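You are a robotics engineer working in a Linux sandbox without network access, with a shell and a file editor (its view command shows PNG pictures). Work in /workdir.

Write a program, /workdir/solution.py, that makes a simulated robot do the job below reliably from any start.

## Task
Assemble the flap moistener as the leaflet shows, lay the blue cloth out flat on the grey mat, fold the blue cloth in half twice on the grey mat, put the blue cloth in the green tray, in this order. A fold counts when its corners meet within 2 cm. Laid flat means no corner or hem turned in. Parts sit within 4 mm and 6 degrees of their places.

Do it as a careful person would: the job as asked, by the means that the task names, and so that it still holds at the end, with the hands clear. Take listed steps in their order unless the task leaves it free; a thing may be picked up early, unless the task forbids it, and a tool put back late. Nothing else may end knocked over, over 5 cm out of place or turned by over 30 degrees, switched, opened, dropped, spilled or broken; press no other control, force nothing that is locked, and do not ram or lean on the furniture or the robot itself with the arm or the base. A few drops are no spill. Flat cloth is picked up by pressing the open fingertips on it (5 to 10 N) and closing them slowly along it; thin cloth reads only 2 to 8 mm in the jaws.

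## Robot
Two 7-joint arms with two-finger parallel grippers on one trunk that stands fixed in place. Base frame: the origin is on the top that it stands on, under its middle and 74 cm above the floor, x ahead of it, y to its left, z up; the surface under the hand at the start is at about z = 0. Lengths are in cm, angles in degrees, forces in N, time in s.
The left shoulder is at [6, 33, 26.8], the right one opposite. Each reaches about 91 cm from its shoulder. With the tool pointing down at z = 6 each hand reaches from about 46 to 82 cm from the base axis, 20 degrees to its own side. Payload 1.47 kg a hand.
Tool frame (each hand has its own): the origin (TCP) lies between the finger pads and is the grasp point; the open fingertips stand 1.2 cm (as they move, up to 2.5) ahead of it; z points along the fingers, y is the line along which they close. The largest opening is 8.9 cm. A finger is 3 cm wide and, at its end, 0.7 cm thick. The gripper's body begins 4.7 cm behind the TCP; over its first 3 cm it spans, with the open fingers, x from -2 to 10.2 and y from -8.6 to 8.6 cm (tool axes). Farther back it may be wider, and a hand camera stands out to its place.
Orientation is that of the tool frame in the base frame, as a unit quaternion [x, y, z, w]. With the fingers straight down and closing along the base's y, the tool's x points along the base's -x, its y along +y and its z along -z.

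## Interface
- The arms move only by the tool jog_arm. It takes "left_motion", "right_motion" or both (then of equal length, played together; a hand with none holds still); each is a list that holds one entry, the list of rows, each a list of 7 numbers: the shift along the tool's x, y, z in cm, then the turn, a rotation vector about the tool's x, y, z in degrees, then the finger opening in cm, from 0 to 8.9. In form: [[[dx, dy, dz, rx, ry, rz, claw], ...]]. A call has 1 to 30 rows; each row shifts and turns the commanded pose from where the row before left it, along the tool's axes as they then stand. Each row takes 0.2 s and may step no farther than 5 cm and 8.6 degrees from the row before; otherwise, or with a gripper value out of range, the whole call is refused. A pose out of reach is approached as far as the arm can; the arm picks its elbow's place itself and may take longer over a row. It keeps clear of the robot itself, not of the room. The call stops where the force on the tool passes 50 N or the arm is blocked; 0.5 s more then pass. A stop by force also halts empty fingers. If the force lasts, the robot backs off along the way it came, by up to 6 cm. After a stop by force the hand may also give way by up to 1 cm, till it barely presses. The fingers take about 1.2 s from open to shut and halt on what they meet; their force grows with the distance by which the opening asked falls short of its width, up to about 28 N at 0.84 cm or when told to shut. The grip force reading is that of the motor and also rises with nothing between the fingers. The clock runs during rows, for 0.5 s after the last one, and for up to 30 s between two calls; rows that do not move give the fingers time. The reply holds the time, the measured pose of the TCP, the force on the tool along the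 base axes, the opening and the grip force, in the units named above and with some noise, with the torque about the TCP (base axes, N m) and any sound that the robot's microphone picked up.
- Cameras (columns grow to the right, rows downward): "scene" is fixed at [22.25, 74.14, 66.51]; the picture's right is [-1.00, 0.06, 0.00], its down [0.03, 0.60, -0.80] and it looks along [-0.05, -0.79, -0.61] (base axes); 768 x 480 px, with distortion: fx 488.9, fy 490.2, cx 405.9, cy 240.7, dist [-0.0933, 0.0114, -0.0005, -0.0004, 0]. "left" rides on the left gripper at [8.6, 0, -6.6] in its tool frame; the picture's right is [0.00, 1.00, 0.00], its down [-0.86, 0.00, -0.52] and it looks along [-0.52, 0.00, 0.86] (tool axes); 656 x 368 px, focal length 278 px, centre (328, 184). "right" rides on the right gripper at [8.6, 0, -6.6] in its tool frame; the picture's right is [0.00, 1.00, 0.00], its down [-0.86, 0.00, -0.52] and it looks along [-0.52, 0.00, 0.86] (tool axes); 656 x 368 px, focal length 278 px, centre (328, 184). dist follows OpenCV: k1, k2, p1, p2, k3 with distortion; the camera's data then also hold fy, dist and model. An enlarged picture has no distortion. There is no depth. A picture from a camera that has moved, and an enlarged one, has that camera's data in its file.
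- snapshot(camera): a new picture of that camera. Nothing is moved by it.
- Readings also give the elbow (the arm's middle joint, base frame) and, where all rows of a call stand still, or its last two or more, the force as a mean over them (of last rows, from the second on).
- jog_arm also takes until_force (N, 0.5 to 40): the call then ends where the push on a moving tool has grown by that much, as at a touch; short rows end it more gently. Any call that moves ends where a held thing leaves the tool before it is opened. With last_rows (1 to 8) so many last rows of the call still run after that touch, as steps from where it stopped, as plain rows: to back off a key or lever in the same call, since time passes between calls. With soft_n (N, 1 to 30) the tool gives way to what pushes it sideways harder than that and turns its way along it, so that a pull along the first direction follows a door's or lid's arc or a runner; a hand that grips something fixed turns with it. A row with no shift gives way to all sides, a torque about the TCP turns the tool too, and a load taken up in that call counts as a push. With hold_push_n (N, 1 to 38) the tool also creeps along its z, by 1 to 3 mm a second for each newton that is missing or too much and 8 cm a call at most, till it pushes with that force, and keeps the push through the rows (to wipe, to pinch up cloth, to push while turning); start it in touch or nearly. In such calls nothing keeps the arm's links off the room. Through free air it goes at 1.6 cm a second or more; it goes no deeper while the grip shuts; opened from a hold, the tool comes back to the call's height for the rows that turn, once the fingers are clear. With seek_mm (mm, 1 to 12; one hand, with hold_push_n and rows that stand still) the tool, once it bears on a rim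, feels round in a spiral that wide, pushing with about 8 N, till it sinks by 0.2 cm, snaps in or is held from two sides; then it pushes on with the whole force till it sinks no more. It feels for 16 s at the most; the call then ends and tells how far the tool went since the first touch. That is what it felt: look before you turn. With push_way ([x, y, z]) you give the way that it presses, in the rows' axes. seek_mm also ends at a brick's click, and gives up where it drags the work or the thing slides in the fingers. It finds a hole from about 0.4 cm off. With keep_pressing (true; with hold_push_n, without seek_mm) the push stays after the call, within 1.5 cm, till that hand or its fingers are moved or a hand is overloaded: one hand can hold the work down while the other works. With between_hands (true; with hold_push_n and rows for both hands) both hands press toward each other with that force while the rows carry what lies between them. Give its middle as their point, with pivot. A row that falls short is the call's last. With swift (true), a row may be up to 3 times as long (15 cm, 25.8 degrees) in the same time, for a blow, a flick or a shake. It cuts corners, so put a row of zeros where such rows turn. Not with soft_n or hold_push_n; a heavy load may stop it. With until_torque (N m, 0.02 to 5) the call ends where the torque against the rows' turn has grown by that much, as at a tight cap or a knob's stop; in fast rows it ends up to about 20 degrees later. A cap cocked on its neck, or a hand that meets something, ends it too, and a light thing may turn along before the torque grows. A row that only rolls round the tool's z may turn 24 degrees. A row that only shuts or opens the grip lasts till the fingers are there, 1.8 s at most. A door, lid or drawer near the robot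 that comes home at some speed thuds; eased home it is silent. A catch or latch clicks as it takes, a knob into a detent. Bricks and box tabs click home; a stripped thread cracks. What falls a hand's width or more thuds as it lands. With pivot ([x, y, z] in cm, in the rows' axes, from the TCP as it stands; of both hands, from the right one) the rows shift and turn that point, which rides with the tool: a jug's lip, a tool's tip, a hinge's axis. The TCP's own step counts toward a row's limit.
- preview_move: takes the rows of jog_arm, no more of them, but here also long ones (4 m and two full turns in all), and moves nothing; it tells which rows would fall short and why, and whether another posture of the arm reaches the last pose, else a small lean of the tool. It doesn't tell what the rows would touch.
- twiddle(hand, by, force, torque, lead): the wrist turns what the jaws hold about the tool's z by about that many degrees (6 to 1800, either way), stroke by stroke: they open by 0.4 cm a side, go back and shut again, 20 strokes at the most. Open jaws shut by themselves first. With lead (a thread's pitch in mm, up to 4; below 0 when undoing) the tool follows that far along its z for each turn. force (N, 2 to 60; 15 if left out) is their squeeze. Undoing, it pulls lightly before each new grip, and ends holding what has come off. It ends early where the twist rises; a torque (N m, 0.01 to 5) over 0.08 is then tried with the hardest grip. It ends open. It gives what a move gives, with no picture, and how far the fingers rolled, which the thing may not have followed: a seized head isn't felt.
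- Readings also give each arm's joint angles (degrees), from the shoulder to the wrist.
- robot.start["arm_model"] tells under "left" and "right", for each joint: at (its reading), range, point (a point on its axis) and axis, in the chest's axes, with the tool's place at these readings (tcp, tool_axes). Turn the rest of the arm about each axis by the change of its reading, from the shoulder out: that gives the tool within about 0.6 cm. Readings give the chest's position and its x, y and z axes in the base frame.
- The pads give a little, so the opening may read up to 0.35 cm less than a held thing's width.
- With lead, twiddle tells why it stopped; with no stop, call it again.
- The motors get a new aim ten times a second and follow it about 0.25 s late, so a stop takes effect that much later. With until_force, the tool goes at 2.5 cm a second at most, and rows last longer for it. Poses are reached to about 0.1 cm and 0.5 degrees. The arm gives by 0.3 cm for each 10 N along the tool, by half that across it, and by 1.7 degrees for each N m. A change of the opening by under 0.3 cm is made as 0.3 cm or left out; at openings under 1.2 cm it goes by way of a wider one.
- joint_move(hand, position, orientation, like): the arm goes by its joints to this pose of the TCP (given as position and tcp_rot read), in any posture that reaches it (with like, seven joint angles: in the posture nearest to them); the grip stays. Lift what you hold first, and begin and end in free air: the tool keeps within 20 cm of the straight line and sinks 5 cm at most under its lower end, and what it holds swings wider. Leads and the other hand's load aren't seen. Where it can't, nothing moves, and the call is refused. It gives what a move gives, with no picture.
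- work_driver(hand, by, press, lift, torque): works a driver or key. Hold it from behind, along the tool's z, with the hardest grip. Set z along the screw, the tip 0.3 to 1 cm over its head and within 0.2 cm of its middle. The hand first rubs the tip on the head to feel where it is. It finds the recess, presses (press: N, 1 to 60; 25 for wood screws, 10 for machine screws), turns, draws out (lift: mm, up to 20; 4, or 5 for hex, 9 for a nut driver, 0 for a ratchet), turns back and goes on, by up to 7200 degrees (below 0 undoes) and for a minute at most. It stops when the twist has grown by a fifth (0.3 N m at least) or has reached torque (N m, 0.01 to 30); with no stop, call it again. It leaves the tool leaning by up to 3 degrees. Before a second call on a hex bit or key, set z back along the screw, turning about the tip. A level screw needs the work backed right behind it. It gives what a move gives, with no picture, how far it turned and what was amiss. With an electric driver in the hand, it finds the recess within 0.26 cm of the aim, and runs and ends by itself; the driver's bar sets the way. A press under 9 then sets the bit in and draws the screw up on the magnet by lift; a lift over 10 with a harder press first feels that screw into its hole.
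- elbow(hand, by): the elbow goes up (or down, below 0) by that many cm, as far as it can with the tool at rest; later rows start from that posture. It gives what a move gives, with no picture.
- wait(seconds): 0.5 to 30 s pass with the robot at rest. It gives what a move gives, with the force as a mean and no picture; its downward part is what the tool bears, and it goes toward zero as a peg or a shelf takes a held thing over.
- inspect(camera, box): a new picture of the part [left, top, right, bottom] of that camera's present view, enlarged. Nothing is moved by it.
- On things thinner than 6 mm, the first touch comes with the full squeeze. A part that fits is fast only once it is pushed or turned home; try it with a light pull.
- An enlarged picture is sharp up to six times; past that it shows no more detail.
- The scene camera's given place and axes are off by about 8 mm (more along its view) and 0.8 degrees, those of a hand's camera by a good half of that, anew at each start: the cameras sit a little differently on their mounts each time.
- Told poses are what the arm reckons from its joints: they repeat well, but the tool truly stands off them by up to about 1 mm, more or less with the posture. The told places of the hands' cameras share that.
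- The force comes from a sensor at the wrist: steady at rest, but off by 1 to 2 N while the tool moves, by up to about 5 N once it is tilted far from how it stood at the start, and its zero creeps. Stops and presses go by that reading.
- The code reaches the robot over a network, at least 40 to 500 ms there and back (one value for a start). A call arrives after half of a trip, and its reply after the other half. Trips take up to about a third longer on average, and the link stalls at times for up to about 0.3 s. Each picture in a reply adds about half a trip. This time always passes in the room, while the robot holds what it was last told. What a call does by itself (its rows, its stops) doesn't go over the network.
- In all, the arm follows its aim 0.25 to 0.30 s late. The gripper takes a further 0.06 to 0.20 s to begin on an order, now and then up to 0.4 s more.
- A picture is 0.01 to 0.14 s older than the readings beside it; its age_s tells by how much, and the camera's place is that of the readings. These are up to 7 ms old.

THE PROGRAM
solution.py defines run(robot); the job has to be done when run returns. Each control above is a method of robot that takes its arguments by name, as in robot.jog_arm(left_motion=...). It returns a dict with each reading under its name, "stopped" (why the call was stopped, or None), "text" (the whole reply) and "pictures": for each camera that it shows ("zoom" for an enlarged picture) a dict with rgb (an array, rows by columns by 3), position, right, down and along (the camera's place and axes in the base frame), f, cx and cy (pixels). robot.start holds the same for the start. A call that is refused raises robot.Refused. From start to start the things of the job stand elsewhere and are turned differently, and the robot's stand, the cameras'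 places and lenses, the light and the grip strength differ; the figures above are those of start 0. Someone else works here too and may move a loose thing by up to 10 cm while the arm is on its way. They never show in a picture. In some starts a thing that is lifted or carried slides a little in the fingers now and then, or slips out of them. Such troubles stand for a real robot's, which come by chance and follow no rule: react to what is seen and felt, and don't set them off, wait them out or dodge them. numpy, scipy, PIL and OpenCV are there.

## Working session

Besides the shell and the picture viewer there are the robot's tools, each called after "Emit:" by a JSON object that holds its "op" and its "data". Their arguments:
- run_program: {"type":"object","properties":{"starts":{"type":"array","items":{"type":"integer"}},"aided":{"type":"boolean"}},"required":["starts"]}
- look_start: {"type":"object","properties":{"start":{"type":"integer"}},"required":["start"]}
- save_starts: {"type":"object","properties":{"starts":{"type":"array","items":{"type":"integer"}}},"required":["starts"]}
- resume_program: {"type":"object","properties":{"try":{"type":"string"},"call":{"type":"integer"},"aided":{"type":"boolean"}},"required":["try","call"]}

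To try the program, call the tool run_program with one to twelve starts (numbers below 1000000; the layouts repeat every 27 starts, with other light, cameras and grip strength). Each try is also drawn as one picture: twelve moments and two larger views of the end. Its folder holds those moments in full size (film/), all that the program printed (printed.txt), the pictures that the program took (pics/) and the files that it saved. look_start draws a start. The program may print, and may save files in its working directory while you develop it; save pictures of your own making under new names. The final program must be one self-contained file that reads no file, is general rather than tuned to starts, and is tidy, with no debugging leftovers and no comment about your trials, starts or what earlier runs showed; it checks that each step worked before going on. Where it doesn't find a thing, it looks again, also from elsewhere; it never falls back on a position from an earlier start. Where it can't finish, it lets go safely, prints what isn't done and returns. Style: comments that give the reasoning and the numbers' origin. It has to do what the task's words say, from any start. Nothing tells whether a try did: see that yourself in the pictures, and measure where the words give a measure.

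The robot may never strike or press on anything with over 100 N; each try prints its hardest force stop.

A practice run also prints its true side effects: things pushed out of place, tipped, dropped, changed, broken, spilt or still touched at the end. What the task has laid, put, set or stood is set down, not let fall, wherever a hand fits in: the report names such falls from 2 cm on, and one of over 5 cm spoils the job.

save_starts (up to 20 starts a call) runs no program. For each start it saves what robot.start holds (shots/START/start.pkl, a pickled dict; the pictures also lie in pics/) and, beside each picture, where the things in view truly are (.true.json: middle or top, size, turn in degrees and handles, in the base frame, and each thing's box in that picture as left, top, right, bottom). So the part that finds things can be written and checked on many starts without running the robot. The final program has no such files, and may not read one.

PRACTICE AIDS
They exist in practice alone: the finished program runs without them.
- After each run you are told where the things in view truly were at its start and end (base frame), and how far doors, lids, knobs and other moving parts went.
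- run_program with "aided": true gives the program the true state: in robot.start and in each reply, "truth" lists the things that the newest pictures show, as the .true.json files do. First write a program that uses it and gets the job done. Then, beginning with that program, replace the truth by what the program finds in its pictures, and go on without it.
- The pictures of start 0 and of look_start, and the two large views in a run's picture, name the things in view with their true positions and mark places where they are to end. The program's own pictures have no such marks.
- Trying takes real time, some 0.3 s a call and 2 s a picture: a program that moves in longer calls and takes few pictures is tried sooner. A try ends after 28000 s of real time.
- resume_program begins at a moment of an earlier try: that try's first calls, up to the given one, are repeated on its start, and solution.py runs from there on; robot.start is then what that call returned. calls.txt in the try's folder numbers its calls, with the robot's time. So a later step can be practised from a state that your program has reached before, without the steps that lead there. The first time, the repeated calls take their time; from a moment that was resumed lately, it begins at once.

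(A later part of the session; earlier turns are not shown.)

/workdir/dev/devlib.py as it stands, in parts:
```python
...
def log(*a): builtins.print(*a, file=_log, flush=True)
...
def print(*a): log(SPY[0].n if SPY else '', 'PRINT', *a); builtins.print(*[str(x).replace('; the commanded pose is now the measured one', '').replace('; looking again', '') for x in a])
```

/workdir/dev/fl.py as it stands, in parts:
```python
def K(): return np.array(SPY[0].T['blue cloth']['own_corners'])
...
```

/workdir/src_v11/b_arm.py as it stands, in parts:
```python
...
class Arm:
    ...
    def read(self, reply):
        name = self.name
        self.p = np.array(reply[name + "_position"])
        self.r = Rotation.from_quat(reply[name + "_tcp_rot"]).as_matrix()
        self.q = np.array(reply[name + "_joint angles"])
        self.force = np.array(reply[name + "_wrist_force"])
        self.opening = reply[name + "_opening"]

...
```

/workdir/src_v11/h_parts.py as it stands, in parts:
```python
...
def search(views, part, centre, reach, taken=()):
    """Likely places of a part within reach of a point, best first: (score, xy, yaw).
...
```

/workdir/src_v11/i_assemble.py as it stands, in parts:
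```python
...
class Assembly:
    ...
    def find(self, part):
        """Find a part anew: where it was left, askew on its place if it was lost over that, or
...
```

View /workdir/view/a.png

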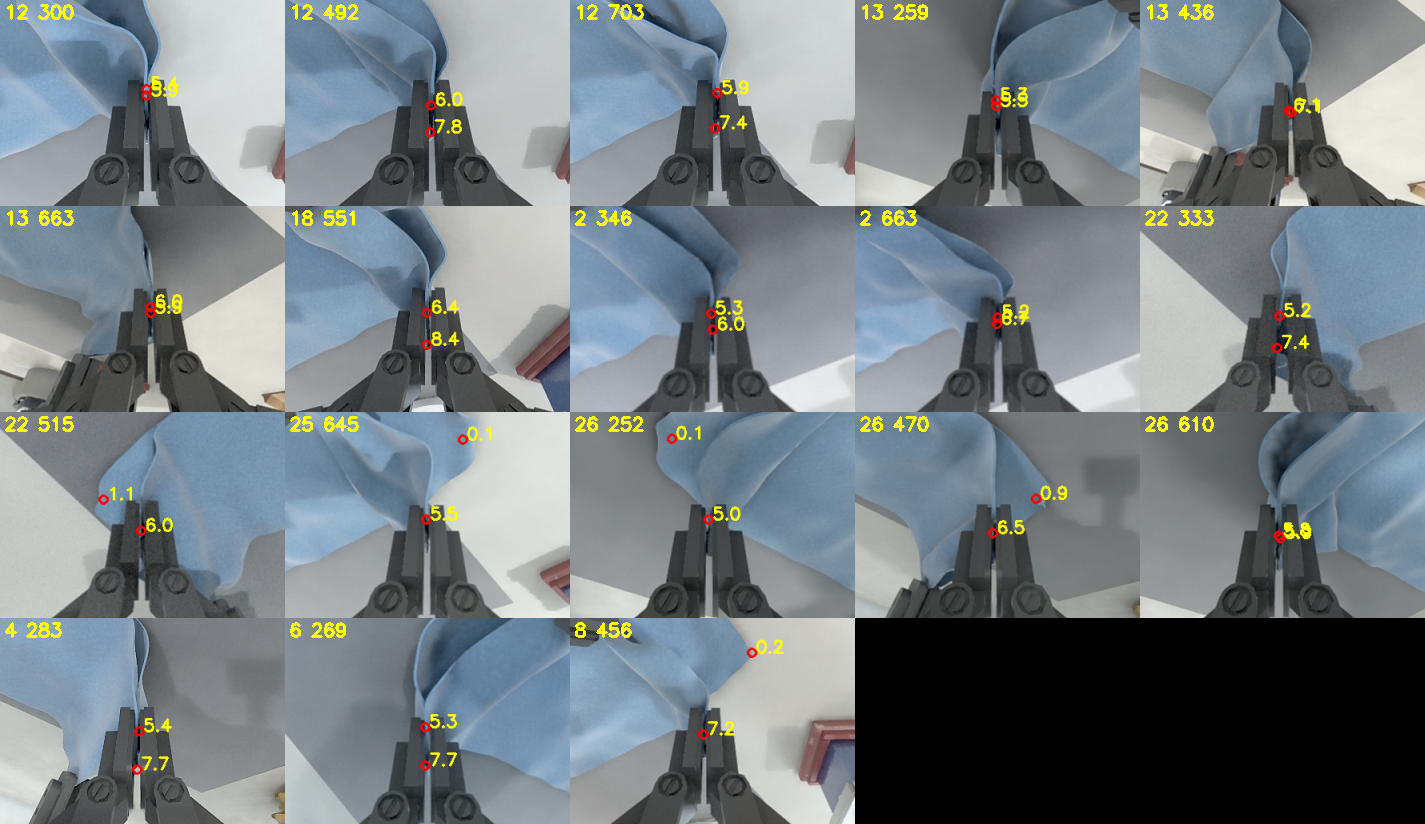

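```bash
cd /workdir; cat dev/exp32.py; for r in 075 076 077 078 079 080 081 082 083; do for d in runs/${r}_start*; do echo "== $d"; grep -v "look truth\|release\|look area" $d/log.txt | sed -e 's/ \[\[.*//' -e 's/\[ */[/g' -e 's/  */ /g' | cut -c1-170 | head -9; done; done
```

```text
V = dict(s=(1.3, 7.0), o=(4.0, 4.0), lift=0.0, push=8)
def stage(job, tag, C, d, arm=None):
    rb = job.rig.robot; pic = rb.inspect(camera='scene', box=BOX[0])['pictures']['zoom']['rgb']; keep(pic, tag)
    k = Kc(); t = SPY[0].T['blue cloth']
    log('  ', tag, 'top', t['top_z'], 'open', None if arm is None else arm.opening, ' '.join('%d:%s' % (j, np.array([(k[j, :2] - C) @ d, (k[j, :2] - C) @ left_of(d), k[j, 2]]).round(1)) for j in range(4)))
BOX = []
def look(job, tag):
    n = len(job.ways); o = job.look((34, 29.9, 22)[n], (0.2, 0.4, 0.7)[n]); q = o.quad(); job.ways = [max(normals_of(q), key=lambda normal: normal @ old) for old in job.ways]
    if n: report(tag + ' misfit %.1f' % job.misfit(o), n); keep(cv2.imdecode(SPY[0].pics[-1]['pic']['png'], 1)[..., ::-1], tag)
    return o
def ridge_fold(job, o, V):
    rig = job.rig; q = o.quad(); d = job.ways[0]; order = np.argsort(q @ d); C = q[order[:2]].mean(0); H = q[order[2:]].mean(0); d = unit(H - C); mid = (C + H) / 2
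    pic = rig.robot.snapshot(camera='scene')['pictures']['scene']; P = (at(mid, 3) - pic['position']); u = np.array([P @ pic['right'], P @ pic['down']]) / (P @ pic['along']) * pic['f'] + (pic['cx'], pic['cy'])
    BOX[:] = [[int(u[0] - 120), int(max(u[1] - 85, 0)), int(u[0] + 120), int(max(u[1] - 85, 0) + 150)]]
    grips = [Ridge(C + d * s + left_of(d) * V.get('err', 0), left_of(d)) for s in V['s']]
    for g, op in zip(grips, V['o']): g.xy = g.hold() + g.inward * op / 2; g.opening, g.depth = op, op / 2
    ways = []; hang = 13.0; hold = grips[-1].hold()
    for side in grips[0].sides:
        for sense in (1, -1):
            t = left_of(d) * sense; end = mid + t * 6.1 + t * V.get('on', 0)
            ways.append((0, [*grips[0].spots(side), grips[-1].spots(side)[1], Spot(hold, 8, side), Spot(hold, hang + 4, side)] + [Spot(end - t * b, z, side) for b, z in ((hang + 6, hang + 4), (hang + 5, hang + .5), (hang - 3, hang - 4), (.45 * hang, .55 * hang), (3, 4.5), (0, 1.0))]))
    arm, poses, idx = job.planner.one_hand(ways); side = ways[idx][1][0].side; t = left_of(d) * (1, -1)[idx % 2]; log('arm', arm.name, 'side', side, 'toward', t)
    stage(job, 'before', C, d)
    job.planner.approach(poses)
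    for i, g in enumerate(grips):
        p, r, op = g.spots(side)[1].pose(np.zeros(2))
        if i: rig.jog({arm: [(arm.aim_p + UP * V.get('up', 0.8), arm.aim_r, op)]}); rig.move(arm, p + UP * V.get('up', 0.8), r, op); stage(job, 'open%d' % i, C, d, arm)
        else: rig.move(arm, p + 2.5 * UP, r, op)
        job.touch(arm, p)
        path = [x for x in g.closing(arm.aim_p, arm.aim_r, op) if x[2] >= (V.get('shut', 0) if i < len(grips) - 1 else 0)]
        rig.jog({arm: path}, hold_push_n=V['push']); stage(job, 'shut%d' % i, C, d, arm)
        if V['lift'] and i < len(grips) - 1:
            p0 = arm.aim_p; rig.move(arm, p0 + UP * V['lift'], step=1.5); stage(job, 'lift%d' % i, C, d, arm); rig.move(arm, p0 + 0.4 * UP, step=1.5)
    job.lead(poses[3:4], 2.0); stage(job, 'z8', C, d, arm); job.lead(poses[4:5], 2.0); stage(job, 'hang', C, d, arm)
    job.lead(poses[5:], 2.0); stage(job, 'laid', C, d, arm); job.release([arm], poses[-3]); stage(job, 'free', C, d); job.centre = mid; job.begin([d, -t])
def run(robot):
    job = start_job(robot); log(V); t = SPY[0].T['blue cloth']; job.centre = np.array(t['centre'][:2]); job.begin([unit(Kc()[:, :2].mean(0) - job.centre)])
    o = look(job, 'half'); ridge_fold(job, o, V); o = look(job, 'quarter')
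    if V.get('carry'):
        score, *plan = job.plan_next(o.quad(), job.ways, -3); job.carry(o, *plan); look(job, 'tray')
def ridge_at(xy, across, op):
    g = Ridge(xy, across); g.xy = xy + across * op / 2; g.opening, g.depth = op, op / 2; return g
def two_fold(job, o, V):
    rig = job.rig; q = o.quad(); d = job.ways[0]; order = np.argsort(q @ d); C = q[order[:2]].mean(0); H = q[order[2:]].mean(0); d = unit(H - C); mid = (C + H) / 2
    pic = rig.robot.snapshot(camera='scene')['pictures']['scene']; P = (at(mid, 3) - pic['position']); u = np.array([P @ pic['right'], P @ pic['down']]) / (P @ pic['along']) * pic['f'] + (pic['cx'], pic['cy'])
    BOX[:] = [[int(u[0] - 120), int(max(u[1] - 85, 0)), int(u[0] + 120), int(max(u[1] - 85, 0) + 150)]]
    gc = ridge_at(C + d * V['sc'], left_of(d), V['oc']); gc.lean = -d * V['lc']
    if V['H'] == 'ridge': gh = ridge_at(H - d * V['sh'], left_of(d), V['oh']); gh.lean = d * V['lh']
    else: gh = Grip(H, -d, V['H'], V.get('layers', 1.5))
    best = (-9, None); hang = 13.0
    for ac, ah in (job.arms, job.arms[::-1]):
        for sc, sh, sense in itertools.product(gc.sides, gh.sides, (1, -1)):
            t = left_of(d) * sense; end = t * 6.1
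            st = [{ac: a, ah: b} for a, b in zip(gc.spots(sc), gh.spots(sh))]
            st += [{ac: Spot(gc.hold() + sh_, z, sc, 0, gc.lean), ah: Spot(gh.hold() + sh_, z, sh, 0, d * V['lh'])} for sh_, z in [(0 * t, 8), (0 * t, hang + 4)] + [(end - t * b, z) for b, z in ((hang + 6, hang + 4), (hang + 5, hang + .5), (hang - 3, hang - 4), (.45 * hang, .55 * hang), (3, 4.5), (0, 1.0))]]
            score, poses = job.planner.plan(st, best[0])
            if poses is not None and score > best[0]: best = (score, poses, ac, ah, t)
    score, poses, ac, ah, t = best; log('score', score, ac.name, t); grips = {ac: gc, ah: gh}
    job.planner.approach(poses); downs = poses[1]
    rig.move_both([{arm: (p + 2.5 * UP, r, claw) for arm, (p, r, claw) in downs.items()}])
    for arm in downs: job.touch(arm, downs[arm][0])
    for group in V['order']:
        arms = [dict(c=ac, h=ah)[x] for x in group]
        rig.jog({a: grips[a].closing(a.aim_p, a.aim_r, a.claw) for a in arms}, hold_push_n=V['push']); stage(job, 'shut ' + group, C, d, arms[-1])
    log('openings', ac.opening, ah.opening)
    job.lead(poses[2:3], 2.0); stage(job, 'z8', C, d); job.lead(poses[3:4], 2.0); stage(job, 'hang', C, d)
    job.lead(poses[4:], 2.0); job.release(job.arms, poses[-3]); stage(job, 'free', C, d); job.centre = mid; job.begin([d, -t])
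def run(robot):
    job = start_job(robot); log(V); t = SPY[0].T['blue cloth']; job.centre = np.array(t['centre'][:2]); job.begin([unit(Kc()[:, :2].mean(0) - job.centre)])
    o = look(job, 'half')
    if V.get('spin'): job.bring(o, rectangle_at(np.array(V['spin'][:2]), way(V['spin'][2]), 14.2, 28.4), [way(V['spin'][2])]) if not setattr(job, 'was_on_mat', True) else 0; o = look(job, 'spun')
    (two_fold if 'H' in V else ridge_fold)(job, o, V); o = look(job, 'quarter')
    if V.get('carry'):
        score, *plan = job.plan_next(o.quad(), job.ways, -3); job.carry(o, *plan); look(job, 'tray')
def ridge_fold(job, o, V):
    rig = job.rig; q = o.quad(); d = job.ways[0]; order = np.argsort(q @ d); C = q[order[:2]].mean(0); H = q[order[2:]].mean(0); d = unit(H - C); mid = (C + H) / 2
    pic = rig.robot.snapshot(camera='scene')['pictures']['scene']; P = (at(mid, 3) - pic['position']); u = np.array([P @ pic['right'], P @ pic['down']]) / (P @ pic['along']) * pic['f'] + (pic['cx'], pic['cy'])
    BOX[:] = [[int(u[0] - 120), int(max(u[1] - 85, 0)), int(u[0] + 120), int(max(u[1] - 85, 0) + 150)]]
    ways = []; hang = V.get('hang', 12.0); tilt = V.get('tilt', 35); t = left_of(d) * V.get('sense', 1)
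    grips = [ridge_at(C + d * s - t * V.get('err', 0), left_of(d), op) for s, op in zip(V['s'], V['o'])]; hold = grips[-1].hold()
    for side in grips[0].sides:
        end = hold + t * 5
        ways.append((0, [*grips[0].spots(side), grips[-1].spots(side)[1], Spot(hold, 8, side), Spot(hold, hang + 4, side)] + [Spot(end - t * b, z, side, 0, t * tilt * k, k == 1) for b, z, k in ((hang + 6, hang + 4, 0), (hang + 5, hang + .5, 0), (hang - 3, hang - 4, 0.3), (.45 * hang, .55 * hang, 0.5), (3, 4.5, 0.8), (0, V.get('low', 1.0), 1))]))
    arm, poses, idx = job.planner.one_hand(ways); side = ways[idx][1][0].side; log('arm', arm.name, 'side', side, 'toward', t)
    job.planner.approach(poses)
    for i, g in enumerate(grips):
        p, r, op = g.spots(side)[1].pose(np.zeros(2))
        if i:
            p0 = arm.aim_p
            if V['lift']: rig.move(arm, p0 + UP * V['lift'], step=1.5); rig.move(arm, p0 + 0.7 * UP, step=1.5)
            rig.jog({arm: [(p0 + UP * 0.7, arm.aim_r, 0), (p0 + UP * 0.7, arm.aim_r, 2), (p0 + UP * 1.2, arm.aim_r, op)]}); rig.move(arm, p + UP * 1.2, r, op); stage(job, 'open%d' % i, C, d, arm)
        else: rig.move(arm, p + 2.5 * UP, r, op)
        job.touch(arm, p)
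        rig.jog({arm: g.closing(arm.aim_p, arm.aim_r, op)}, hold_push_n=V['push']); stage(job, 'shut%d' % i, C, d, arm)
    job.lead(poses[3:5], 2.0); stage(job, 'hang', C, d, arm)
    job.lead(poses[5:], 2.0); stage(job, 'laid', C, d, arm)
    p, r = arm.aim_p, arm.aim_r; rig.jog({arm: rig.line((p, r, 0), (p, r, 2.0), count=4) + [(p, r, 2.0)] * 2}); arm.busy = False
    rig.move(arm, p - 4 * r[:, 2], step=1.0); rig.move(arm, arm.aim_p + 5 * UP); stage(job, 'free', C, d); job.centre = mid; job.begin([d, -t])
def two_fold(job, o, V):
    rig = job.rig; q = o.quad(); d = job.ways[0]; order = np.argsort(q @ d); C = q[order[:2]].mean(0); H = q[order[2:]].mean(0); d = unit(H - C); mid = (C + H) / 2
    pic = rig.robot.snapshot(camera='scene')['pictures']['scene']; P = (at(mid, 3) - pic['position']); u = np.array([P @ pic['right'], P @ pic['down']]) / (P @ pic['along']) * pic['f'] + (pic['cx'], pic['cy'])
    BOX[:] = [[int(u[0] - 120), int(max(u[1] - 85, 0)), int(u[0] + 120), int(max(u[1] - 85, 0) + 150)]]
    t = left_of(d) * V.get('sense', 1); ac, ah = job.arms; hang = 12.0
    gc = ridge_at(C + d * V['sc'] - t * V.get('err', 0), left_of(d), V['oc']); gh = ridge_at(H - d * V['sh'] - t * V.get('err', 0), left_of(d), V['oh']); grips = {ac: gc, ah: gh}
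    sides = {ac: heading(-d), ah: heading(d)}; leans = {ac: -d * V['lc'], ah: d * V['lh']}
    def station(shift, z, tilt=0, op=False): return {a: tip_pose(at(g.hold() + shift, z), sides[a], g.opening if op else 0, leans[a] + t * tilt) for a, g in grips.items()}
    poses = [station(0, 9, 0, True), station(0, 0, 0, True)]
    job.planner.approach(poses); downs = poses[1]
    rig.move_both([{arm: (p + 2.5 * UP, r, claw) for arm, (p, r, claw) in downs.items()}])
    for arm in downs: job.touch(arm, downs[arm][0])
    for group in V['order']:
        arms = [dict(c=ac, h=ah)[x] for x in group]
        rig.jog({a: grips[a].closing(a.aim_p, a.aim_r, a.claw) for a in arms}, hold_push_n=V['push']); stage(job, 'shut ' + group, C, d, arms[-1])
    log('openings', ac.opening, ah.opening)
    job.lead([station(0, 8), station(0, hang + 5)], 2.0); stage(job, 'hang', C, d); log(ac.force, ah.force)
    for i, (low, tilt) in enumerate(V['lays']):
        end = t * 6
        lay = [station(end - t * b, z, tilt * k) for b, z, k in ((hang + 5, hang + 4, 0), (hang + 4, hang + .5, 0), (hang - 3, hang - 4, 0.3), (.45 * hang, .55 * hang, 0.5), (3, max(4.5, low + 1), 0.8), (0, low, 1))]
        job.lead(([station(end, 8), station(end - t * 6, hang + 5)] if i else []) + lay, 2.0); stage(job, 'laid %s %s' % (low, tilt), C, d)
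    rig.jog({a: rig.line((a.aim_p, a.aim_r, 0), (a.aim_p, a.aim_r, 2.0), count=4) + [(a.aim_p, a.aim_r, 2.0)] * 2 for a in job.arms})
    for a in job.arms: a.busy = False
    rig.move_both([{a: (a.aim_p - 5 * a.aim_r[:, 2], a.aim_r, 2.0) for a in job.arms}], 1.5); stage(job, 'free', C, d); job.centre = mid; job.begin([d, -t])
== runs/075_start17
{'s': (1.3, 7.0), 'o': (4.0, 4.0), 'lift': 0.0, 'push': 8, 'carry': 1}
Traceback (most recent call last):
 File "solution.py", line 3170, in run
 try: f(robot)
 ~^^^^^^^
 File "solution.py", line 3290, in run
 job = start_job(robot); log(V); t = SPY[0].T['blue cloth']; job.centre = np.array(t['centre'][:2]); job.begin([unit(Kc()[:, :2].mean(0) - job.centre)])
 ^^
NameError: name 'Kc' is not defined. Did you mean: 'tc'?
== runs/076_start17
{'s': (1.3, 7.0), 'o': (4.0, 4.0), 'lift': 0.0, 'push': 8, 'carry': 1}
 ## half misfit 0.2 D 1.0 (xy 0.4) 0.6 (xy 0.6)
arm left side 0.056047698141199476 toward [-0. 1.]
 before top 1.7 open None 0:[13.3 14.1 0.1] 1:[13.4 13.7 1. ] 2:[14. -14.2 0.2] 3:[13.4 -14.2 0.1]
 shut0 top 2.3 open 0.24 0:[11.3 13.9 0.1] 1:[11.4 13.5 1. ] 2:[12.6 -14.1 0.2] 3:[12.1 -14. 0.1]
 open1 top 2.0 open 4.05 0:[14.1 14.1 0.1] 1:[14.4 13.6 0.9] 2:[13.9 -14.4 0.1] 3:[13. -14.3 0.1]
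 shut1 top 2.6 open 0.35 0:[14.2 12.9 0.1] 1:[14.6 12.6 0.7] 2:[13.1 -12.9 0.1] 3:[11.9 -13.1 0.1]
 z8 top 10.0 open 0.35 0:[15.1 8.6 0.1] 1:[15.4 8.1 0.5] 2:[13.1 -8.4 0.1] 3:[11.7 -8.9 0.1]
 hang top 18.9 open 0.35 0:[13.5 -0.8 3.4] 1:[14.5 0.2 4. ] 2:[11.4 -1.1 3.2] 3:[9.4 -1. 2.7]
== runs/077_start17
{'s': (6.5,), 'o': (6.0,), 'lift': 0.0, 'push': 8}
 ## half misfit 0.2 D 1.0 (xy 0.4) 0.6 (xy 0.6)
arm left side 0.056047698141199476 toward [-0. 1.]
 before top 1.7 open None 0:[13.3 14.1 0.1] 1:[13.4 13.7 1. ] 2:[14. -14.2 0.2] 3:[13.4 -14.2 0.1]
 shut0 top 3.0 open 0.33 0:[13.2 12.1 0.1] 1:[13.3 10.9 1.3] 2:[14.4 -11.5 0.1] 3:[13.5 -12.6 0.1]
 z8 top 10.3 open 0.33 0:[13.1 7.9 0.1] 1:[13.4 6.7 0.5] 2:[14.7 -6.5 0.1] 3:[13.8 -7.8 0.1]
 hang top 19.3 open 0.33 0:[12.7 1.5 3.9] 1:[12.5 2.6 5.6] 2:[14.2 -0.8 5.1] 3:[12.6 -1.1 3.6]
 laid top 3.6 open 0.35 0:[13.3 -6.1 0.1] 1:[13. -3. 0.1] 2:[14.7 -5.5 0.1] 3:[13.1 -7.1 0.1]
 free top 2.9 open None 0:[13.3 -6.2 0.1] 1:[13. -3. 0.1] 2:[14.8 -5.6 0.1] 3:[13.2 -7.1 0.2]
== runs/078_start17
{'s': (1.3, 7.0), 'o': (4.0, 4.0), 'lift': 0.0, 'push': 8, 'H': 'ridge', 'sc': 1.5, 'oc': 6, 'lc': 10, 'sh': 1.5, 'oh': 6, 'lh': 10, 'order': ['ch'], 'spin': (33, 10, -90
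 ## half misfit 0.3 D 1.0 (xy 0.4) 0.6 (xy 0.6)
9 slide [36. 8.] -> [33. 10.] by -90 
 ## spun misfit 0.4 D 1.0 (xy 0.4) 0.6 (xy 0.6)
score 1.1764705882352944 left [-1. -0.08]
 shut ch top 3.3 open 0.44 0:[14.1 11.3 0.1] 1:[14.2 10.8 0.9] 2:[14. -11.4 0.2] 3:[13.5 -11.4 0.1]
openings 0.35 0.44
 z8 top 11.2 open None 0:[13.7 6.5 0.1] 1:[13.9 6.3 0.4] 2:[14.5 -6.5 0.2] 3:[13.9 -6.5 0.1]
 hang top 19.5 open None 0:[11.8 -0.5 5.9] 1:[12. 1.1 6.6] 2:[12.7 -1.3 5.8] 3:[11.5 -1.3 5.4]
== runs/079_start17
{'s': (6.5, 6.5), 'o': (6.0, 5.0), 'lift': 0.0, 'push': 8}
 ## half misfit 0.2 D 1.0 (xy 0.4) 0.6 (xy 0.6)
arm left side 0.056047698141199476 toward [-0. 1.]
 shut0 top 3.0 open 0.33 0:[13.3 12.1 0.1] 1:[13.4 10.9 1.3] 2:[14.4 -11.5 0.1] 3:[13.4 -12.6 0.1]
 open1 top 3.4 open 4.99 0:[13.3 12.2 0.1] 1:[13.5 11. 1.1] 2:[14.5 -11.5 0.1] 3:[13.4 -12.7 0.1]
 shut1 top 4.3 open 0.33 0:[13.5 10.6 0.1] 1:[13.4 9.2 1.3] 2:[14.5 -10.2 0.1] 3:[13.4 -11.6 0.1]
 hang top 19.6 open 0.33 0:[13.1 1.1 4.1] 1:[13. 2.3 6.1] 2:[14.2 -0.9 5.4] 3:[12.8 -1.2 3.8]
 laid top 4.3 open 0.33 0:[12.8 -6.1 0.7] 1:[13.1 -3.1 0.7] 2:[14.2 -5.1 1.3] 3:[12.9 -6.7 0.7]
 free top 3.1 open None 0:[12.8 -6.1 0.7] 1:[13.1 -3.1 0.7] 2:[14.3 -5.1 1.3] 3:[12.9 -6.7 0.7]
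== runs/080_start17
{'s': (5.0,), 'o': (5.0,), 'lift': 0.0, 'push': 3}
 ## half misfit 0.3 D 1.0 (xy 0.4) 0.6 (xy 0.6)
arm left side 0.20172464090528308 toward [-0. 1.]
 shut0 top 2.3 open 0.53 0:[12.8 12.9 0.1] 1:[12.8 12.5 1. ] 2:[13.8 -11.9 0.1] 3:[12.9 -13. 0.1]
 hang top 17.6 open 0.48 0:[11.2 1. 2. ] 1:[11.3 2.4 2.6] 2:[10.9 -0.7 2.4] 3:[10.5 -0.6 1.4]
 laid top 2.9 open 0.48 0:[12.1 -8.3 0.7] 1:[11.5 -6.6 0.1] 2:[12. -8. 1.] 3:[11.3 -9.1 0.7]
 free top 2.8 open None 0:[12.1 -8.4 0.7] 1:[11.5 -6.6 0.1] 2:[12.3 -8.2 0.9] 3:[11.4 -9.1 0.6]
 ## quarter misfit 1.0 D 2.6 xy 2.5
== runs/081_start17
{'s': (1.3, 7.0), 'o': (4.0, 4.0), 'lift': 0.0, 'push': 8, 'H': 'ridge', 'sc': 1.3, 'oc': 5, 'lc': 0, 'sh': 1.3, 'oh': 5, 'lh': 0, 'order': ['ch'], 'spin': (38, 2, -90), 
 ## half misfit 0.3 D 1.0 (xy 0.4) 0.6 (xy 0.6)
10 slide [36. 8.] -> [38. 2.] by -90 
 ## spun misfit 0.4 D 1.0 (xy 0.4) 0.6 (xy 0.6)
 shut ch top 2.0 open 0.92 0:[13.6 13.1 0.1] 1:[13.9 11.8 1. ] 2:[14.1 -12. 0.2] 3:[13.6 -11.9 0.1]
openings 0.88 0.92
 hang top 18.2 open None 0:[7.7 1. 0.1] 1:[13.2 1. 4.3] 2:[13.8 -0.9 4.7] 3:[8. -1.6 0.7]
[0.3 -2.7 0. ] [0.2 2.9 0.5]
 laid 1.0 0 top 5.0 open None 0:[6.3 -5. 0.1] 1:[13.2 -5.4 0.5] 2:[13.9 -5.7 0.3] 3:[6.1 -7.3 0.1]
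== runs/082_start17
{'s': (1.3, 7.0), 'o': (4.0, 4.0), 'lift': 0.0, 'push': 8, 'H': 'ridge', 'sc': 1.6, 'oc': 7.5, 'lc': 4, 'sh': 1.6, 'oh': 7.5, 'lh': 4, 'order': ['ch'], 'spin': (36, 4, -9
 ## half misfit 0.3 D 1.0 (xy 0.4) 0.6 (xy 0.6)
9 slide [36. 8.] -> [36. 4.] by -90 
 ## spun misfit 0.3 D 1.0 (xy 0.4) 0.6 (xy 0.6)
 shut ch top 3.1 open 0.44 0:[14.4 10.8 0.1] 1:[14.2 10.2 0.9] 2:[13.7 -11. 0.1] 3:[13.1 -11.2 0.1]
openings 0.79 0.44
 hang top 19.7 open None 0:[14.1 -0.8 6. ] 1:[13.6 1.8 6.5] 2:[13. -1.6 5.5] 3:[12.1 -1.2 5.3]
[-0.2 -1.7 -1.1] [0.2 1.6 0.6]
 laid 2.5 0 top 5.0 open None 0:[13.7 -3. 0.9] 1:[13.4 -0.5 0.5] 2:[12.6 -4.7 0.2] 3:[12. -4.5 0.1]
== runs/083_start17
Kc(); o = job.look(29.9, 0.4)
 ~~~~~~~~^^^^^^^^^^^
 File "solution.py", line 3283, in g
 t0 = time.process_time(); r = f(self, *a, **k); m = show(self, a, r)
 ~^^^^^^^^^^^^^^^
 File "solution.py", line 2367, in look
 views.insert(0, self.masked(self.rig.look_down(
 ~~~~~~~~~~~~~~~~~~^
 area, distance, size < 30 and not views, views[0].pose()[0] if views else None)))
```

```bash
cd /workdir/dev; cat > q2.py <<'EOF'
import re,sys,glob,pickle,numpy as np,ast
np.set_printoptions(precision=1,suppress=True,sign=' ')
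for d in sorted(sum((glob.glob('/workdir/runs/%s_start*'%r) for r in sys.argv[1:]),[])):
    try: L=open(d+'/log.txt').read().split('\n')
    except FileNotFoundError: continue
    order=None
    for i,l in enumerate(L):
        if 'left_behind' in l: z=np.array(re.findall(r'[\d.]+',l[l.find('z'):]),float)
        m=re.search(r'## folds 2 carried (\d) ways \[(-?\d+), (-?\d+)\] misfit ([\d.]+) D ([\d.]+) xy ([\d.]+)',l)
        if m and float(m[5])<7:
            t=next(x for x in L[i::-1] if 'look truth' in x); K=np.array(ast.literal_eval(t[t.find('[['):t.find(']]')+2])); a=next(x for x in L[i::-1] if ' look area' in x)
            prev=next(x for x in L[i-3::-1] if re.match(r'\d+ (fold|stroke|slide|carry|draw|PRINT)',x)).split()[1]
            W=np.array([[np.cos(x),np.sin(x)] for x in np.radians([int(m[2]),int(m[3])])])
            if prev=='fold':
                mv=np.argsort(-z)[:2]; fx=[k for k in range(4) if k not in mv]; fx=sorted(fx,key=lambda k:K[k,2]); 
                mate=lambda k:next(j for j in mv if (j-k)%2); order=[fx[0],fx[1],mate(fx[1]),mate(fx[0])]; ref=K[fx,:2].mean(0); zz=z[order[2:]]
            if order is None: continue
            ref=K[order[:2],:2].mean(0)
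            print(d.split('start')[1].rjust(2),t.split()[0].rjust(3),prev[:6].ljust(6),*['(%4.1f %4.1f z%.1f)'%(*(W@(K[k,:2]-ref)),K[k,2]) for k in order],'xy',m[6],'mis',m[4],zz if prev=='fold' else '',re.search(r'sides \[(.*?)\]',a)[1] if 0 else '')
EOF
python3 q2.py 096; echo; python3 q2.py 074
```

```text
12 499 fold   ( 1.0 -0.5 z0.1) (-1.0  0.5 z0.2) ( 1.3 -1.2 z0.7) ( 2.1  0.7 z0.3) xy 3.0 mis 1.9 [ 6.   7.8] 
12 710 fold   (-0.0 -0.2 z0.2) ( 0.0  0.2 z0.2) ( 0.2  0.7 z0.1) (-2.0  0.1 z1.6) xy 2.3 mis 0.3 [ 7.4  5.9] 
12 719 stroke (-0.0 -0.2 z0.1) ( 0.0  0.2 z0.2) ( 0.3  1.0 z0.1) (-0.9  1.2 z1.2) xy 1.6 mis 0.4  
13 267 fold   ( 0.0 -0.2 z0.1) (-0.0  0.2 z0.5) (-0.7  0.8 z2.0) (-2.1 -0.3 z1.0) xy 2.2 mis 2.8 [ 5.5  5.3] 
13 443 fold   (-0.1 -0.2 z0.1) ( 0.1  0.2 z0.2) ( 0.3 -0.2 z1.0) (-2.3 -0.4 z1.2) xy 2.6 mis 0.3 [ 7.1  6.1] 
13 452 stroke (-0.1 -0.2 z0.1) ( 0.1  0.2 z0.2) ( 0.3 -0.2 z0.8) (-0.6 -0.1 z1.0) xy 0.9 mis 0.3  
13 467 carry  (-0.4  0.6 z0.5) ( 0.4 -0.5 z0.5) (-2.4 -0.1 z2.8) ( 1.8 -1.6 z2.2) xy 4.5 mis 1.1  
13 476 slide  (-0.2  0.6 z0.5) ( 0.2 -0.6 z0.5) (-1.8 -1.6 z3.1) ( 1.5 -3.8 z1.0) xy 4.8 mis 1.4  
13 483 draw   (-0.6  0.2 z0.5) ( 0.6 -0.2 z0.7) (-1.8 -1.2 z1.9) ( 1.5 -3.6 z0.7) xy 4.5 mis 1.7  
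13 492 slide  (-0.6  0.2 z0.5) ( 0.6 -0.2 z0.8) (-1.6 -1.9 z1.9) ( 1.6 -4.6 z0.7) xy 5.4 mis 1.5  
13 505 PRINT  (-0.6  0.2 z0.5) ( 0.6 -0.2 z0.8) (-1.5 -1.8 z1.9) ( 1.6 -4.6 z0.7) xy 5.3 mis 1.7  
13 671 fold   (-0.0 -0.2 z0.4) ( 0.0  0.2 z0.7) ( 0.4 -1.3 z1.6) (-0.4 -0.8 z1.8) xy 1.6 mis 1.5 [ 6.   5.9] 
13 680 stroke (-0.0 -0.2 z0.2) ( 0.0  0.2 z0.5) ( 1.1 -0.6 z1.0) ( 0.1 -0.5 z1.4) xy 1.4 mis 1.3  
13 701 carry  (-0.1 -0.8 z0.5) ( 0.1  0.8 z0.9) (-2.2  0.2 z1.8) (-0.0 -1.0 z2.0) xy 2.5 mis 1.3  
13 708 draw   (-0.3 -0.8 z0.5) ( 0.3  0.8 z0.6) (-1.6  1.3 z1.5) ( 1.2 -0.1 z1.4) xy 3.0 mis 1.8  
18 558 fold   ( 0.0 -0.1 z0.1) (-0.0  0.1 z0.4) (-0.7  2.5 z0.4) (-1.1  1.0 z1.7) xy 2.8 mis 3.3 [ 8.4  6.4] 
 2 353 fold   ( 0.1 -0.3 z0.1) (-0.1  0.3 z1.2) (-1.8 -2.0 z2.7) (-2.7 -2.1 z2.8) xy 3.5 mis 1.6 [ 6.   5.3] 
 2 363 stroke ( 0.0 -0.4 z0.1) (-0.0  0.4 z0.1) ( 0.1  1.3 z0.6) (-1.5  0.1 z3.0) xy 2.0 mis 2.2  
 2 672 fold   (-0.1  0.2 z0.1) ( 0.2 -0.2 z0.1) ( 0.2  0.6 z0.8) (-1.5 -1.4 z1.4) xy 2.7 mis 0.4 [ 6.7  5.2] 
 2 681 stroke (-0.2  0.1 z0.1) ( 0.2 -0.1 z0.1) ( 0.8  1.1 z0.1) ( 0.1 -0.8 z1.3) xy 2.0 mis 1.4  
 2 696 carry  ( 0.2  0.1 z0.5) (-0.2 -0.1 z0.7) ( 1.2 -0.3 z0.6) (-4.8 -0.5 z2.2) xy 6.1 mis 2.4  
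22 341 fold   ( 1.0  0.5 z0.1) (-1.0 -0.5 z0.1) (-2.0 -0.0 z1.6) (-0.5  1.3 z1.5) xy 3.0 mis 0.5 [ 5.2  7.4] 
22 360 carry  ( 0.6 -0.5 z0.5) (-0.6  0.5 z1.3) (-0.4 -2.1 z1.8) (-0.7 -0.3 z2.1) xy 2.6 mis 0.7  
22 367 draw   ( 0.6 -0.5 z0.5) (-0.6  0.5 z0.7) ( 1.3 -1.0 z1.5) ( 0.2  0.1 z1.9) xy 2.4 mis 1.2  
22 376 slide  ( 0.6 -1.1 z0.5) (-0.6  1.1 z1.1) ( 0.6 -2.3 z1.7) (-0.2 -0.7 z2.0) xy 3.7 mis 2.1  
26 617 fold   (-0.1 -0.3 z0.6) ( 0.1  0.3 z1.1) ( 0.0 -0.9 z1.7) (-0.2 -0.6 z1.0) xy 1.2 mis 0.9 [ 5.8  5.9] 
26 624 stroke (-0.1 -0.2 z0.4) ( 0.1  0.2 z0.7) ( 0.8  0.1 z1.2) ( 0.3 -0.2 z1.1) xy 1.0 mis 0.8  
26 633 slide  (-0.1 -0.2 z0.4) ( 0.1  0.2 z0.8) ( 0.9 -0.1 z1.3) ( 0.4 -0.2 z1.1) xy 1.0 mis 0.6  
26 661 carry  (-0.1 -0.1 z1.2) ( 0.1  0.1 z1.8) ( 1.8 -3.5 z1.8) (-4.9 -3.9 z1.7) xy 6.7 mis 2.8  
 4 290 fold   (-0.0  0.3 z0.1) ( 0.1 -0.3 z0.2) (-0.4  2.0 z0.6) (-1.5  0.0 z1.6) xy 2.4 mis 1.2 [ 7.7  5.4] 
 4 297 stroke (-0.0  0.3 z0.1) ( 0.0 -0.3 z0.2) (-0.3  2.1 z0.3) (-0.5  1.2 z1.3) xy 2.5 mis 1.0  
 4 313 carry  ( 0.3 -0.2 z0.5) (-0.3  0.2 z0.6) (-0.3  1.8 z1.1) (-0.1  0.1 z2.0) xy 2.1 mis 1.6  
 4 322 draw   ( 0.2 -0.3 z0.5) (-0.2  0.3 z0.5) ( 0.4  2.3 z0.5) ( 1.2  1.0 z1.6) xy 2.6 mis 1.6  
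 4 334 slide  ( 0.1  0.0 z0.5) (-0.1 -0.0 z0.7) (-0.0  0.7 z1.5) ( 0.3 -1.2 z2.0) xy 1.9 mis 0.8  

12 363 fold   (-2.6 -0.8 z0.4) ( 2.6  0.8 z0.8) ( 1.9  0.9 z0.9) ( 0.1 -0.6 z2.0) xy 5.4 mis 1.6 [ 8.1  6.1] 
12 372 stroke (-2.6 -0.5 z0.1) ( 2.6  0.5 z0.5) ( 2.2  0.8 z0.6) ( 0.2 -0.4 z0.9) xy 5.2 mis 1.6  
12 516 fold   (-0.1  0.7 z0.1) ( 0.1 -0.7 z1.2) (-0.6  0.0 z1.0) (-2.6 -2.5 z1.6) xy 4.0 mis 0.5 [ 7.8  5.3] 
17 224 fold   (-0.1  0.2 z0.1) ( 0.0 -0.2 z1.2) (-0.8 -0.2 z3.0) (-3.3 -2.7 z1.6) xy 4.3 mis 0.4 [ 5.3  5.3] 
17 233 stroke (-0.2  0.0 z0.1) ( 0.2 -0.0 z0.1) ( 0.3  0.4 z1.5) (-1.4 -0.9 z2.4) xy 2.1 mis 0.4  
17 247 carry  (-0.0 -0.0 z0.5) ( 0.0  0.0 z1.2) (-0.0 -0.0 z2.3) (-0.1 -2.5 z2.8) xy 2.5 mis 0.5  
17 254 stroke (-0.1 -0.1 z0.5) ( 0.1  0.1 z0.6) ( 0.6  0.2 z1.6) ( 1.6 -1.8 z2.5) xy 2.5 mis 2.0  
17 432 fold   (-0.2 -0.1 z0.1) ( 0.2  0.1 z0.9) (-1.1 -1.8 z2.1) (-2.3 -0.7 z2.3) xy 2.5 mis 0.6 [ 5.8  5.5] 
17 441 stroke (-0.2 -0.1 z0.1) ( 0.2  0.1 z0.5) (-0.1 -0.4 z2.2) (-0.6  0.3 z1.8) xy 0.9 mis 0.7  
17 455 carry  ( 0.0 -0.0 z0.5) (-0.0  0.0 z1.1) (-0.7 -1.6 z1.5) ( 0.3 -0.3 z3.3) xy 1.8 mis 0.7  
17 462 stroke ( 0.0 -0.1 z0.5) (-0.0  0.1 z0.8) (-0.6 -1.1 z1.1) ( 0.8 -0.0 z2.4) xy 1.8 mis 0.8  
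17 475 PRINT  ( 0.0 -0.1 z0.5) (-0.0  0.1 z0.8) (-0.6 -1.2 z1.1) ( 0.8 -0.0 z2.4) xy 1.9 mis 0.8  
17 488 carry  (-0.5 -0.5 z1.4) ( 0.5  0.5 z1.7) (-0.5 -1.1 z2.0) ( 0.8 -0.4 z3.8) xy 1.9 mis 0.5  
17 495 stroke (-0.6 -0.5 z0.8) ( 0.6  0.5 z1.0) (-0.3 -0.8 z1.4) ( 1.1  0.2 z2.7) xy 1.9 mis 0.5  
22 333 fold   ( 0.2 -0.0 z0.1) (-0.2  0.0 z0.1) (-2.2 -2.9 z1.5) (-0.7 -0.8 z1.7) xy 3.8 mis 0.3 [ 5.2  6.1] 
22 341 stroke ( 0.3 -0.1 z0.1) (-0.3  0.1 z0.1) (-1.1 -0.9 z1.5) (-0.4 -0.0 z1.2) xy 1.6 mis 0.2  
24 256 fold   (-0.1  0.1 z0.1) ( 0.1 -0.1 z0.7) (-0.9  0.7 z2.2) (-2.1  0.2 z1.9) xy 2.2 mis 1.0 [ 6.7  5.7] 
24 265 stroke ( 0.0  0.1 z0.1) (-0.0 -0.1 z0.3) (-0.2  1.5 z1.0) (-1.5  1.0 z1.5) xy 1.9 mis 0.7  
24 279 carry  ( 0.0  0.0 z0.5) ( 0.0  0.0 z0.9) (-0.6  0.3 z2.1) ( 0.2 -1.3 z1.6) xy 1.8 mis 0.6  
24 286 stroke ( 0.0  0.0 z0.5) ( 0.0  0.0 z0.8) (-0.3  0.6 z1.7) ( 0.2 -1.2 z1.5) xy 1.9 mis 0.6  
25 658 fold   ( 0.2  0.8 z0.1) (-0.2 -0.8 z2.2) (-2.3  1.4 z1.9) (-3.8 -0.9 z1.6) xy 4.4 mis 0.8 [ 7.8  6.4] 
25 666 stroke ( 0.0  0.6 z0.1) (-0.0 -0.6 z2.0) (-2.1  1.6 z1.8) (-3.0 -0.3 z0.9) xy 3.2 mis 1.5  
25 979 fold   (-1.4 -1.3 z0.1) ( 1.4  1.3 z0.7) ( 0.3  1.8 z1.7) ( 0.2  0.7 z2.4) xy 3.8 mis 0.9 [ 5.9  6.7] 
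25 986 stroke (-1.1 -1.3 z0.1) ( 1.1  1.3 z0.1) ( 0.9  2.2 z1.8) ( 0.2  1.4 z0.8) xy 4.1 mis 1.5  
26 268 fold   ( 0.3  0.1 z0.1) (-0.3 -0.1 z0.1) (-1.9 -1.5 z2.0) (-0.5 -0.1 z1.2) xy 2.6 mis 0.7 [ 5.1  7.8] 
26 278 stroke ( 0.3  0.1 z0.1) (-0.3 -0.1 z0.1) (-1.0 -0.5 z1.9) (-0.4  0.1 z1.0) xy 1.4 mis 0.6  
26 292 carry  ( 0.1  0.2 z0.5) (-0.1 -0.2 z0.5) (-0.6 -2.5 z2.1) ( 0.2 -2.0 z1.2) xy 2.8 mis 1.0  
26 299 stroke ( 0.1  0.2 z0.5) (-0.1 -0.2 z0.5) (-0.2 -2.1 z2.0) ( 0.3 -1.9 z1.1) xy 2.4 mis 1.1  
26 436 fold   (-0.1  0.1 z0.5) ( 0.1 -0.1 z0.6) (-2.9  4.5 z0.5) (-3.5  3.1 z1.8) xy 5.5 mis 3.2 [ 7.2  5.1] 
26 625 fold   (-0.1  0.4 z0.5) ( 0.1 -0.4 z1.4) (-0.6 -0.1 z1.9) (-1.5 -2.6 z1.7) xy 3.3 mis 0.5 [ 6.5  6. ] 
26 634 stroke (-0.1  0.3 z0.4) ( 0.1 -0.3 z1.0) (-0.3  0.5 z1.3) (-1.0 -1.6 z1.1) xy 2.2 mis 0.5  
26 648 carry  ( 0.0  0.6 z0.9) (-0.0 -0.6 z1.4) (-0.1 -0.2 z1.7) (-0.9 -2.2 z1.3) xy 3.0 mis 0.9  
26 655 stroke ( 0.1  0.6 z0.9) (-0.0 -0.6 z1.4) (-0.1 -0.1 z1.7) (-0.3 -1.6 z1.9) xy 2.2 mis 1.1  
 9 291 fold   (-0.1  0.0 z0.1) ( 0.1 -0.0 z0.4) (-3.3 -1.0 z1.4) (-3.1  0.4 z0.7) xy 3.6 mis 0.4 [ 5.2  6.5] 
 9 300 stroke (-0.1 -0.0 z0.1) ( 0.1  0.0 z0.3) (-1.3  0.9 z1.8) (-2.7  1.0 z0.7) xy 3.1 mis 0.6  
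 9 314 carry  (-0.2 -0.0 z0.5) ( 0.2  0.0 z0.6) (-1.6 -1.4 z1.4) (-0.5  0.2 z1.6) xy 2.2 mis 0.4  
 9 321 stroke (-0.1 -0.1 z0.5) ( 0.1  0.1 z0.7) (-1.4 -1.0 z1.2) (-0.2  0.5 z1.2) xy 1.9 mis 0.3  
```

```bash
cd /workdir/dev; cat > h1.py <<'EOF'
import re,sys,glob,pickle,numpy as np,ast
np.set_printoptions(precision=1,suppress=True,sign=' ')
for d in sorted(sum((glob.glob('/workdir/runs/%s_start*'%r) for r in sys.argv[1:]),[])):
    try: L=open(d+'/log.txt').read().split('\n')
    except FileNotFoundError: continue
    for i,l in enumerate(L):
        if re.match(r'\d+ halve',l):
            b=next(x for x in L[i::-1] if ' look area' in x); fl=next(x for x in L[i::-1] if '## flat' in x); p=next(x for x in L[i::-1] if ' pinch ' in x)
            out=[]
            for j in range(i+1,len(L)):
                m=re.search(r'## folds 1 carried 0 ways \[(-?\d+)\] misfit ([\d.]+)',L[j])
                if re.match(r'\d+ (pinch|PRINT|halve)',L[j]): break
                if m:
                    t=next(x for x in L[j::-1] if 'look truth' in x); K=np.array(ast.literal_eval(t[t.find('[['):t.find(']]')+2])); a=np.radians(int(m[1])); W=np.array([[np.cos(a),np.sin(a)],[-np.sin(a),np.cos(a)]])
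                    D=np.linalg.norm(K[:,None]-K[None],axis=2); ps=min((((0,1),(2,3)),((0,3),(1,2))),key=lambda ps:D[ps[0]]+D[ps[1]]); c=K[:,:2].mean(0)
                    s=[]
                    for pr in ps:
                        lo,hi=sorted(pr,key=lambda k:K[k,2]); sg=np.sign(W[1]@(K[lo,:2]-c)); v=W@(K[hi,:2]-K[lo,:2]); s.append('%d/%d(%4.1f %4.1f z%.1f %.1f)'%(hi,lo,v[0],v[1]*sg,K[hi,2],K[lo,2]))
                    out.append('%s mis %s %s'%(t.split()[0],m[2],' '.join(s)))
            print(d.split('start')[1].rjust(2),b.split()[0],re.search(r'sides (\[.*?\])',b)[1].replace('  ',' '),fl[9:].strip(),'|',p.split('pinch')[1].strip(),re.sub(' +',' ',l[l.find('bed')+4:]),'|',' > '.join(out[:1]+out[1:][-1:]))
EOF
python3 h1.py 096
```

```text
12 267 [28.41 28.79 28.67 27.83]  | l 0.24 r 0.24 [24. -8.] 45  | 282 mis 0.7 0/1( 5.1  3.4 z0.5 0.1) 3/2(-0.4 -0.7 z0.3 0.1) > 290 mis 0.6 0/1( 5.4  2.7 z0.5 0.1) 3/2(-0.4 -0.6 z0.3 0.1)
12 454 [28.8 28.95 27.84 28.72]  | l 0.27 r 0.27 [24. -8.] 45  | 470 mis 1.1 3/0( 1.7 -1.1 z0.9 0.4) 2/1( 0.1  0.6 z0.6 0.1) > 478 mis 1.1 3/0( 1.6 -1.2 z0.9 0.5) 2/1( 0.1  0.6 z0.6 0.1)
12 669 [29.1 28.35 28.41 28.22]  | l 0.24 r 0.27 [24. -8.] 45  | 684 mis 0.6 3/0(-0.0  0.3 z1.0 0.8) 2/1(-0.0 -1.0 z2.4 0.8) > 692 mis 0.7 3/0(-0.0  0.3 z1.0 0.9) 2/1( 0.1 -0.9 z2.2 0.7)
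13 231 [28.57 28.84 28.27 28.88] 3:up 0.8/1.8/1.8 | l 0.23 r 0.29 [34. 13.] 0  | 247 mis 0.4 0/3( 0.2  0.2 z0.3 0.1) 1/2( 0.2  0.1 z0.8 0.3)
13 407 [28.12 28.73 28.27 28.75]  | l 0.29 r 0.23 [34. 13.] 179  | 423 mis 1.1 3/0(-0.2 -0.4 z0.1 0.1) 1/2( 0.6 -1.1 z1.0 0.4)
13 634 [28.56 28.7 28.34 28.69]  | l 0.23 r 0.23 [34. 13.] 179  | 650 mis 1.1 3/0( 0.3 -0.8 z0.5 0.1) 2/1( 0.4  0.6 z1.4 0.8)
18 518 [28.72 28.6 28.49 28.28]  | l 0.23 r 0.23 [ 19. -12.] 45  | 533 mis 0.8 0/3( 0.1  0.4 z0.8 0.1) 1/2( 0.3 -0.6 z1.3 0.7) > 541 mis 0.4 0/3( 0.1  0.4 z1.0 0.1) 1/2( 0.3 -0.6 z1.3 0.6)
 2 305 [28.44 28.12 28.79 28.61]  | l 0.24 r 0.27 [34. 22.] 0  | 321 mis 0.3 0/3(-0.3  0.4 z2.1 0.1) 1/2( 0.5 -0.9 z0.9 0.1) > 335 mis 0.6 0/3(-0.3  0.5 z2.1 0.1) 1/2( 0.5 -0.9 z0.9 0.1)
 2 629 [28.58 28.25 28.28 28.6 ]  | l 0.24 r 0.27 [34. 22.] 0  | 645 mis 0.4 0/3(-0.2  0.4 z0.5 0.4) 2/1(-0.2  0.6 z0.5 0.1) > 652 mis 0.6 0/3(-0.3  0.5 z0.5 0.4) 2/1(-0.1  0.8 z0.6 0.1)
20 696 [28.71 28.17 28.02 28.96] 3:up 0.9/1.6/1.9 | l 0.25 r 0.28 [28. 18.] 134  | 712 mis 0.5 1/0( 0.6 -1.1 z0.6 0.3) 2/3(-0.4 -0.3 z1.9 0.1)
22 289 [28.39 28.48 28.13 29.05]  | l 0.28 r 0.23 [ 19. -12.] 45  | 305 mis 0.4 1/0(-2.2 -1.1 z0.1 0.1) 3/2(-0.3  0.1 z0.4 0.1) > 323 mis 0.4 1/0(-2.2 -0.9 z0.1 0.1) 3/2(-0.3  0.1 z0.5 0.1)
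22 472 [28.67 28.6 27.68 28.51]  | l 0.48 r 0.32 [ 19. -12.] 45  | 487 mis 1.5 1/0( 1.0 -1.7 z0.7 0.1) 3/2(-0.4 -2.5 z0.1 0.1) > 504 mis 1.1 1/0( 1.1 -1.7 z0.7 0.1) 3/2(-0.6 -2.5 z0.1 0.1)
22 679 [28.89 28.65 28.26 28.47]  | l 0.87 r 0.28 [ 19. -12.] 45  | 694 mis 2.4 1/0( 0.2 -0.9 z0.9 0.1) 2/3( 2.0  3.4 z0.9 0.1)
25 612 [28.6 28.93 28.57 28.8 ]  | l 0.24 r 0.29 [ 19. -12.] 44  | 627 mis 0.7 1/0(-1.7 -1.4 z0.1 0.1) 2/3(-0.7  0.4 z0.8 0.7) > 635 mis 0.4 0/1( 1.8  1.6 z0.2 0.1) 2/3(-0.6  0.4 z0.8 0.7)
26 225 [28.86 28.83 28.27 29.26]  | l 0.29 r 0.29 [32. 13.] 0  | 240 mis 0.5 1/0(-1.3 -1.4 z0.1 0.1) 3/2(-0.9 -1.2 z2.6 0.1)
26 415 [28.42 28.42 28.9 27.95] 1:under 1.1/2.4/0.1 | l 0.24 r 0.29 [32. 13.] 0  | 431 mis 0.3 3/0( 0.2 -0.9 z0.1 0.1) 2/1( 1.6  1.2 z1.7 0.7) > 440 mis 0.6 3/0( 0.2 -0.9 z0.1 0.1) 2/1( 1.6  1.1 z1.7 0.7)
26 575 [28.97 28.32 28.77 28.32]  | l 0.29 r 0.29 [32. 13.] 0  | 591 mis 0.5 1/0( 0.5 -0.8 z0.1 0.1) 2/3( 0.3  0.3 z1.2 0.6) > 600 mis 0.5 1/0( 0.5 -0.7 z0.1 0.1) 2/3( 0.3  0.4 z1.2 0.6)
 4 255 [28.36 29.  28.62 28.45]  | l 0.24 r 0.28 [31. 20.] 0  | 270 mis 0.5 3/0( 0.0 -1.1 z1.7 0.1) 2/1(-0.3  0.1 z1.3 0.1)
 6 214 [28.72 28.51 28.7 28.44]  | l 0.23 r 0.23 [26. 5.] -44  | 231 mis 0.7 3/0(-1.1 -0.1 z0.5 0.1) 1/2( 0.2  0.2 z1.0 0.1) > 238 mis 0.5 3/0(-1.1  0.1 z1.0 0.6) 1/2( 0.2  0.2 z1.0 0.1)
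 6 502 [28.59 28.4 28.82 28.72] 3:up 1.1/1.9/1.8 | l 0.21 r 0.29 [26. 5.] 135  | 525 mis 1.8 3/0(-5.6 -0.5 z0.1 0.1) 1/2( 0.9  0.6 z1.4 0.1)
 6 598 [28.75 28.62 29.08 28.81] 3:up 1.0/1.8/1.8 | l 0.29 r 0.36 [26. 5.] -44  | 617 mis 2.1 3/0(-1.5 -2.1 z2.1 0.5) 1/2(-0.7 -1.3 z1.1 0.9)
 8 422 [28.91 28.81 28.27 27.82]  | l 0.40 r 0.28 [ 19. -12.] 44  | 438 mis 1.3 1/0( 2.5 -1.0 z1.2 0.1) 3/2(-0.3 -1.4 z0.1 0.1) > 446 mis 1.0 1/0( 2.5 -1.1 z1.2 0.1) 3/2(-0.3 -1.6 z0.1 0.1)
```

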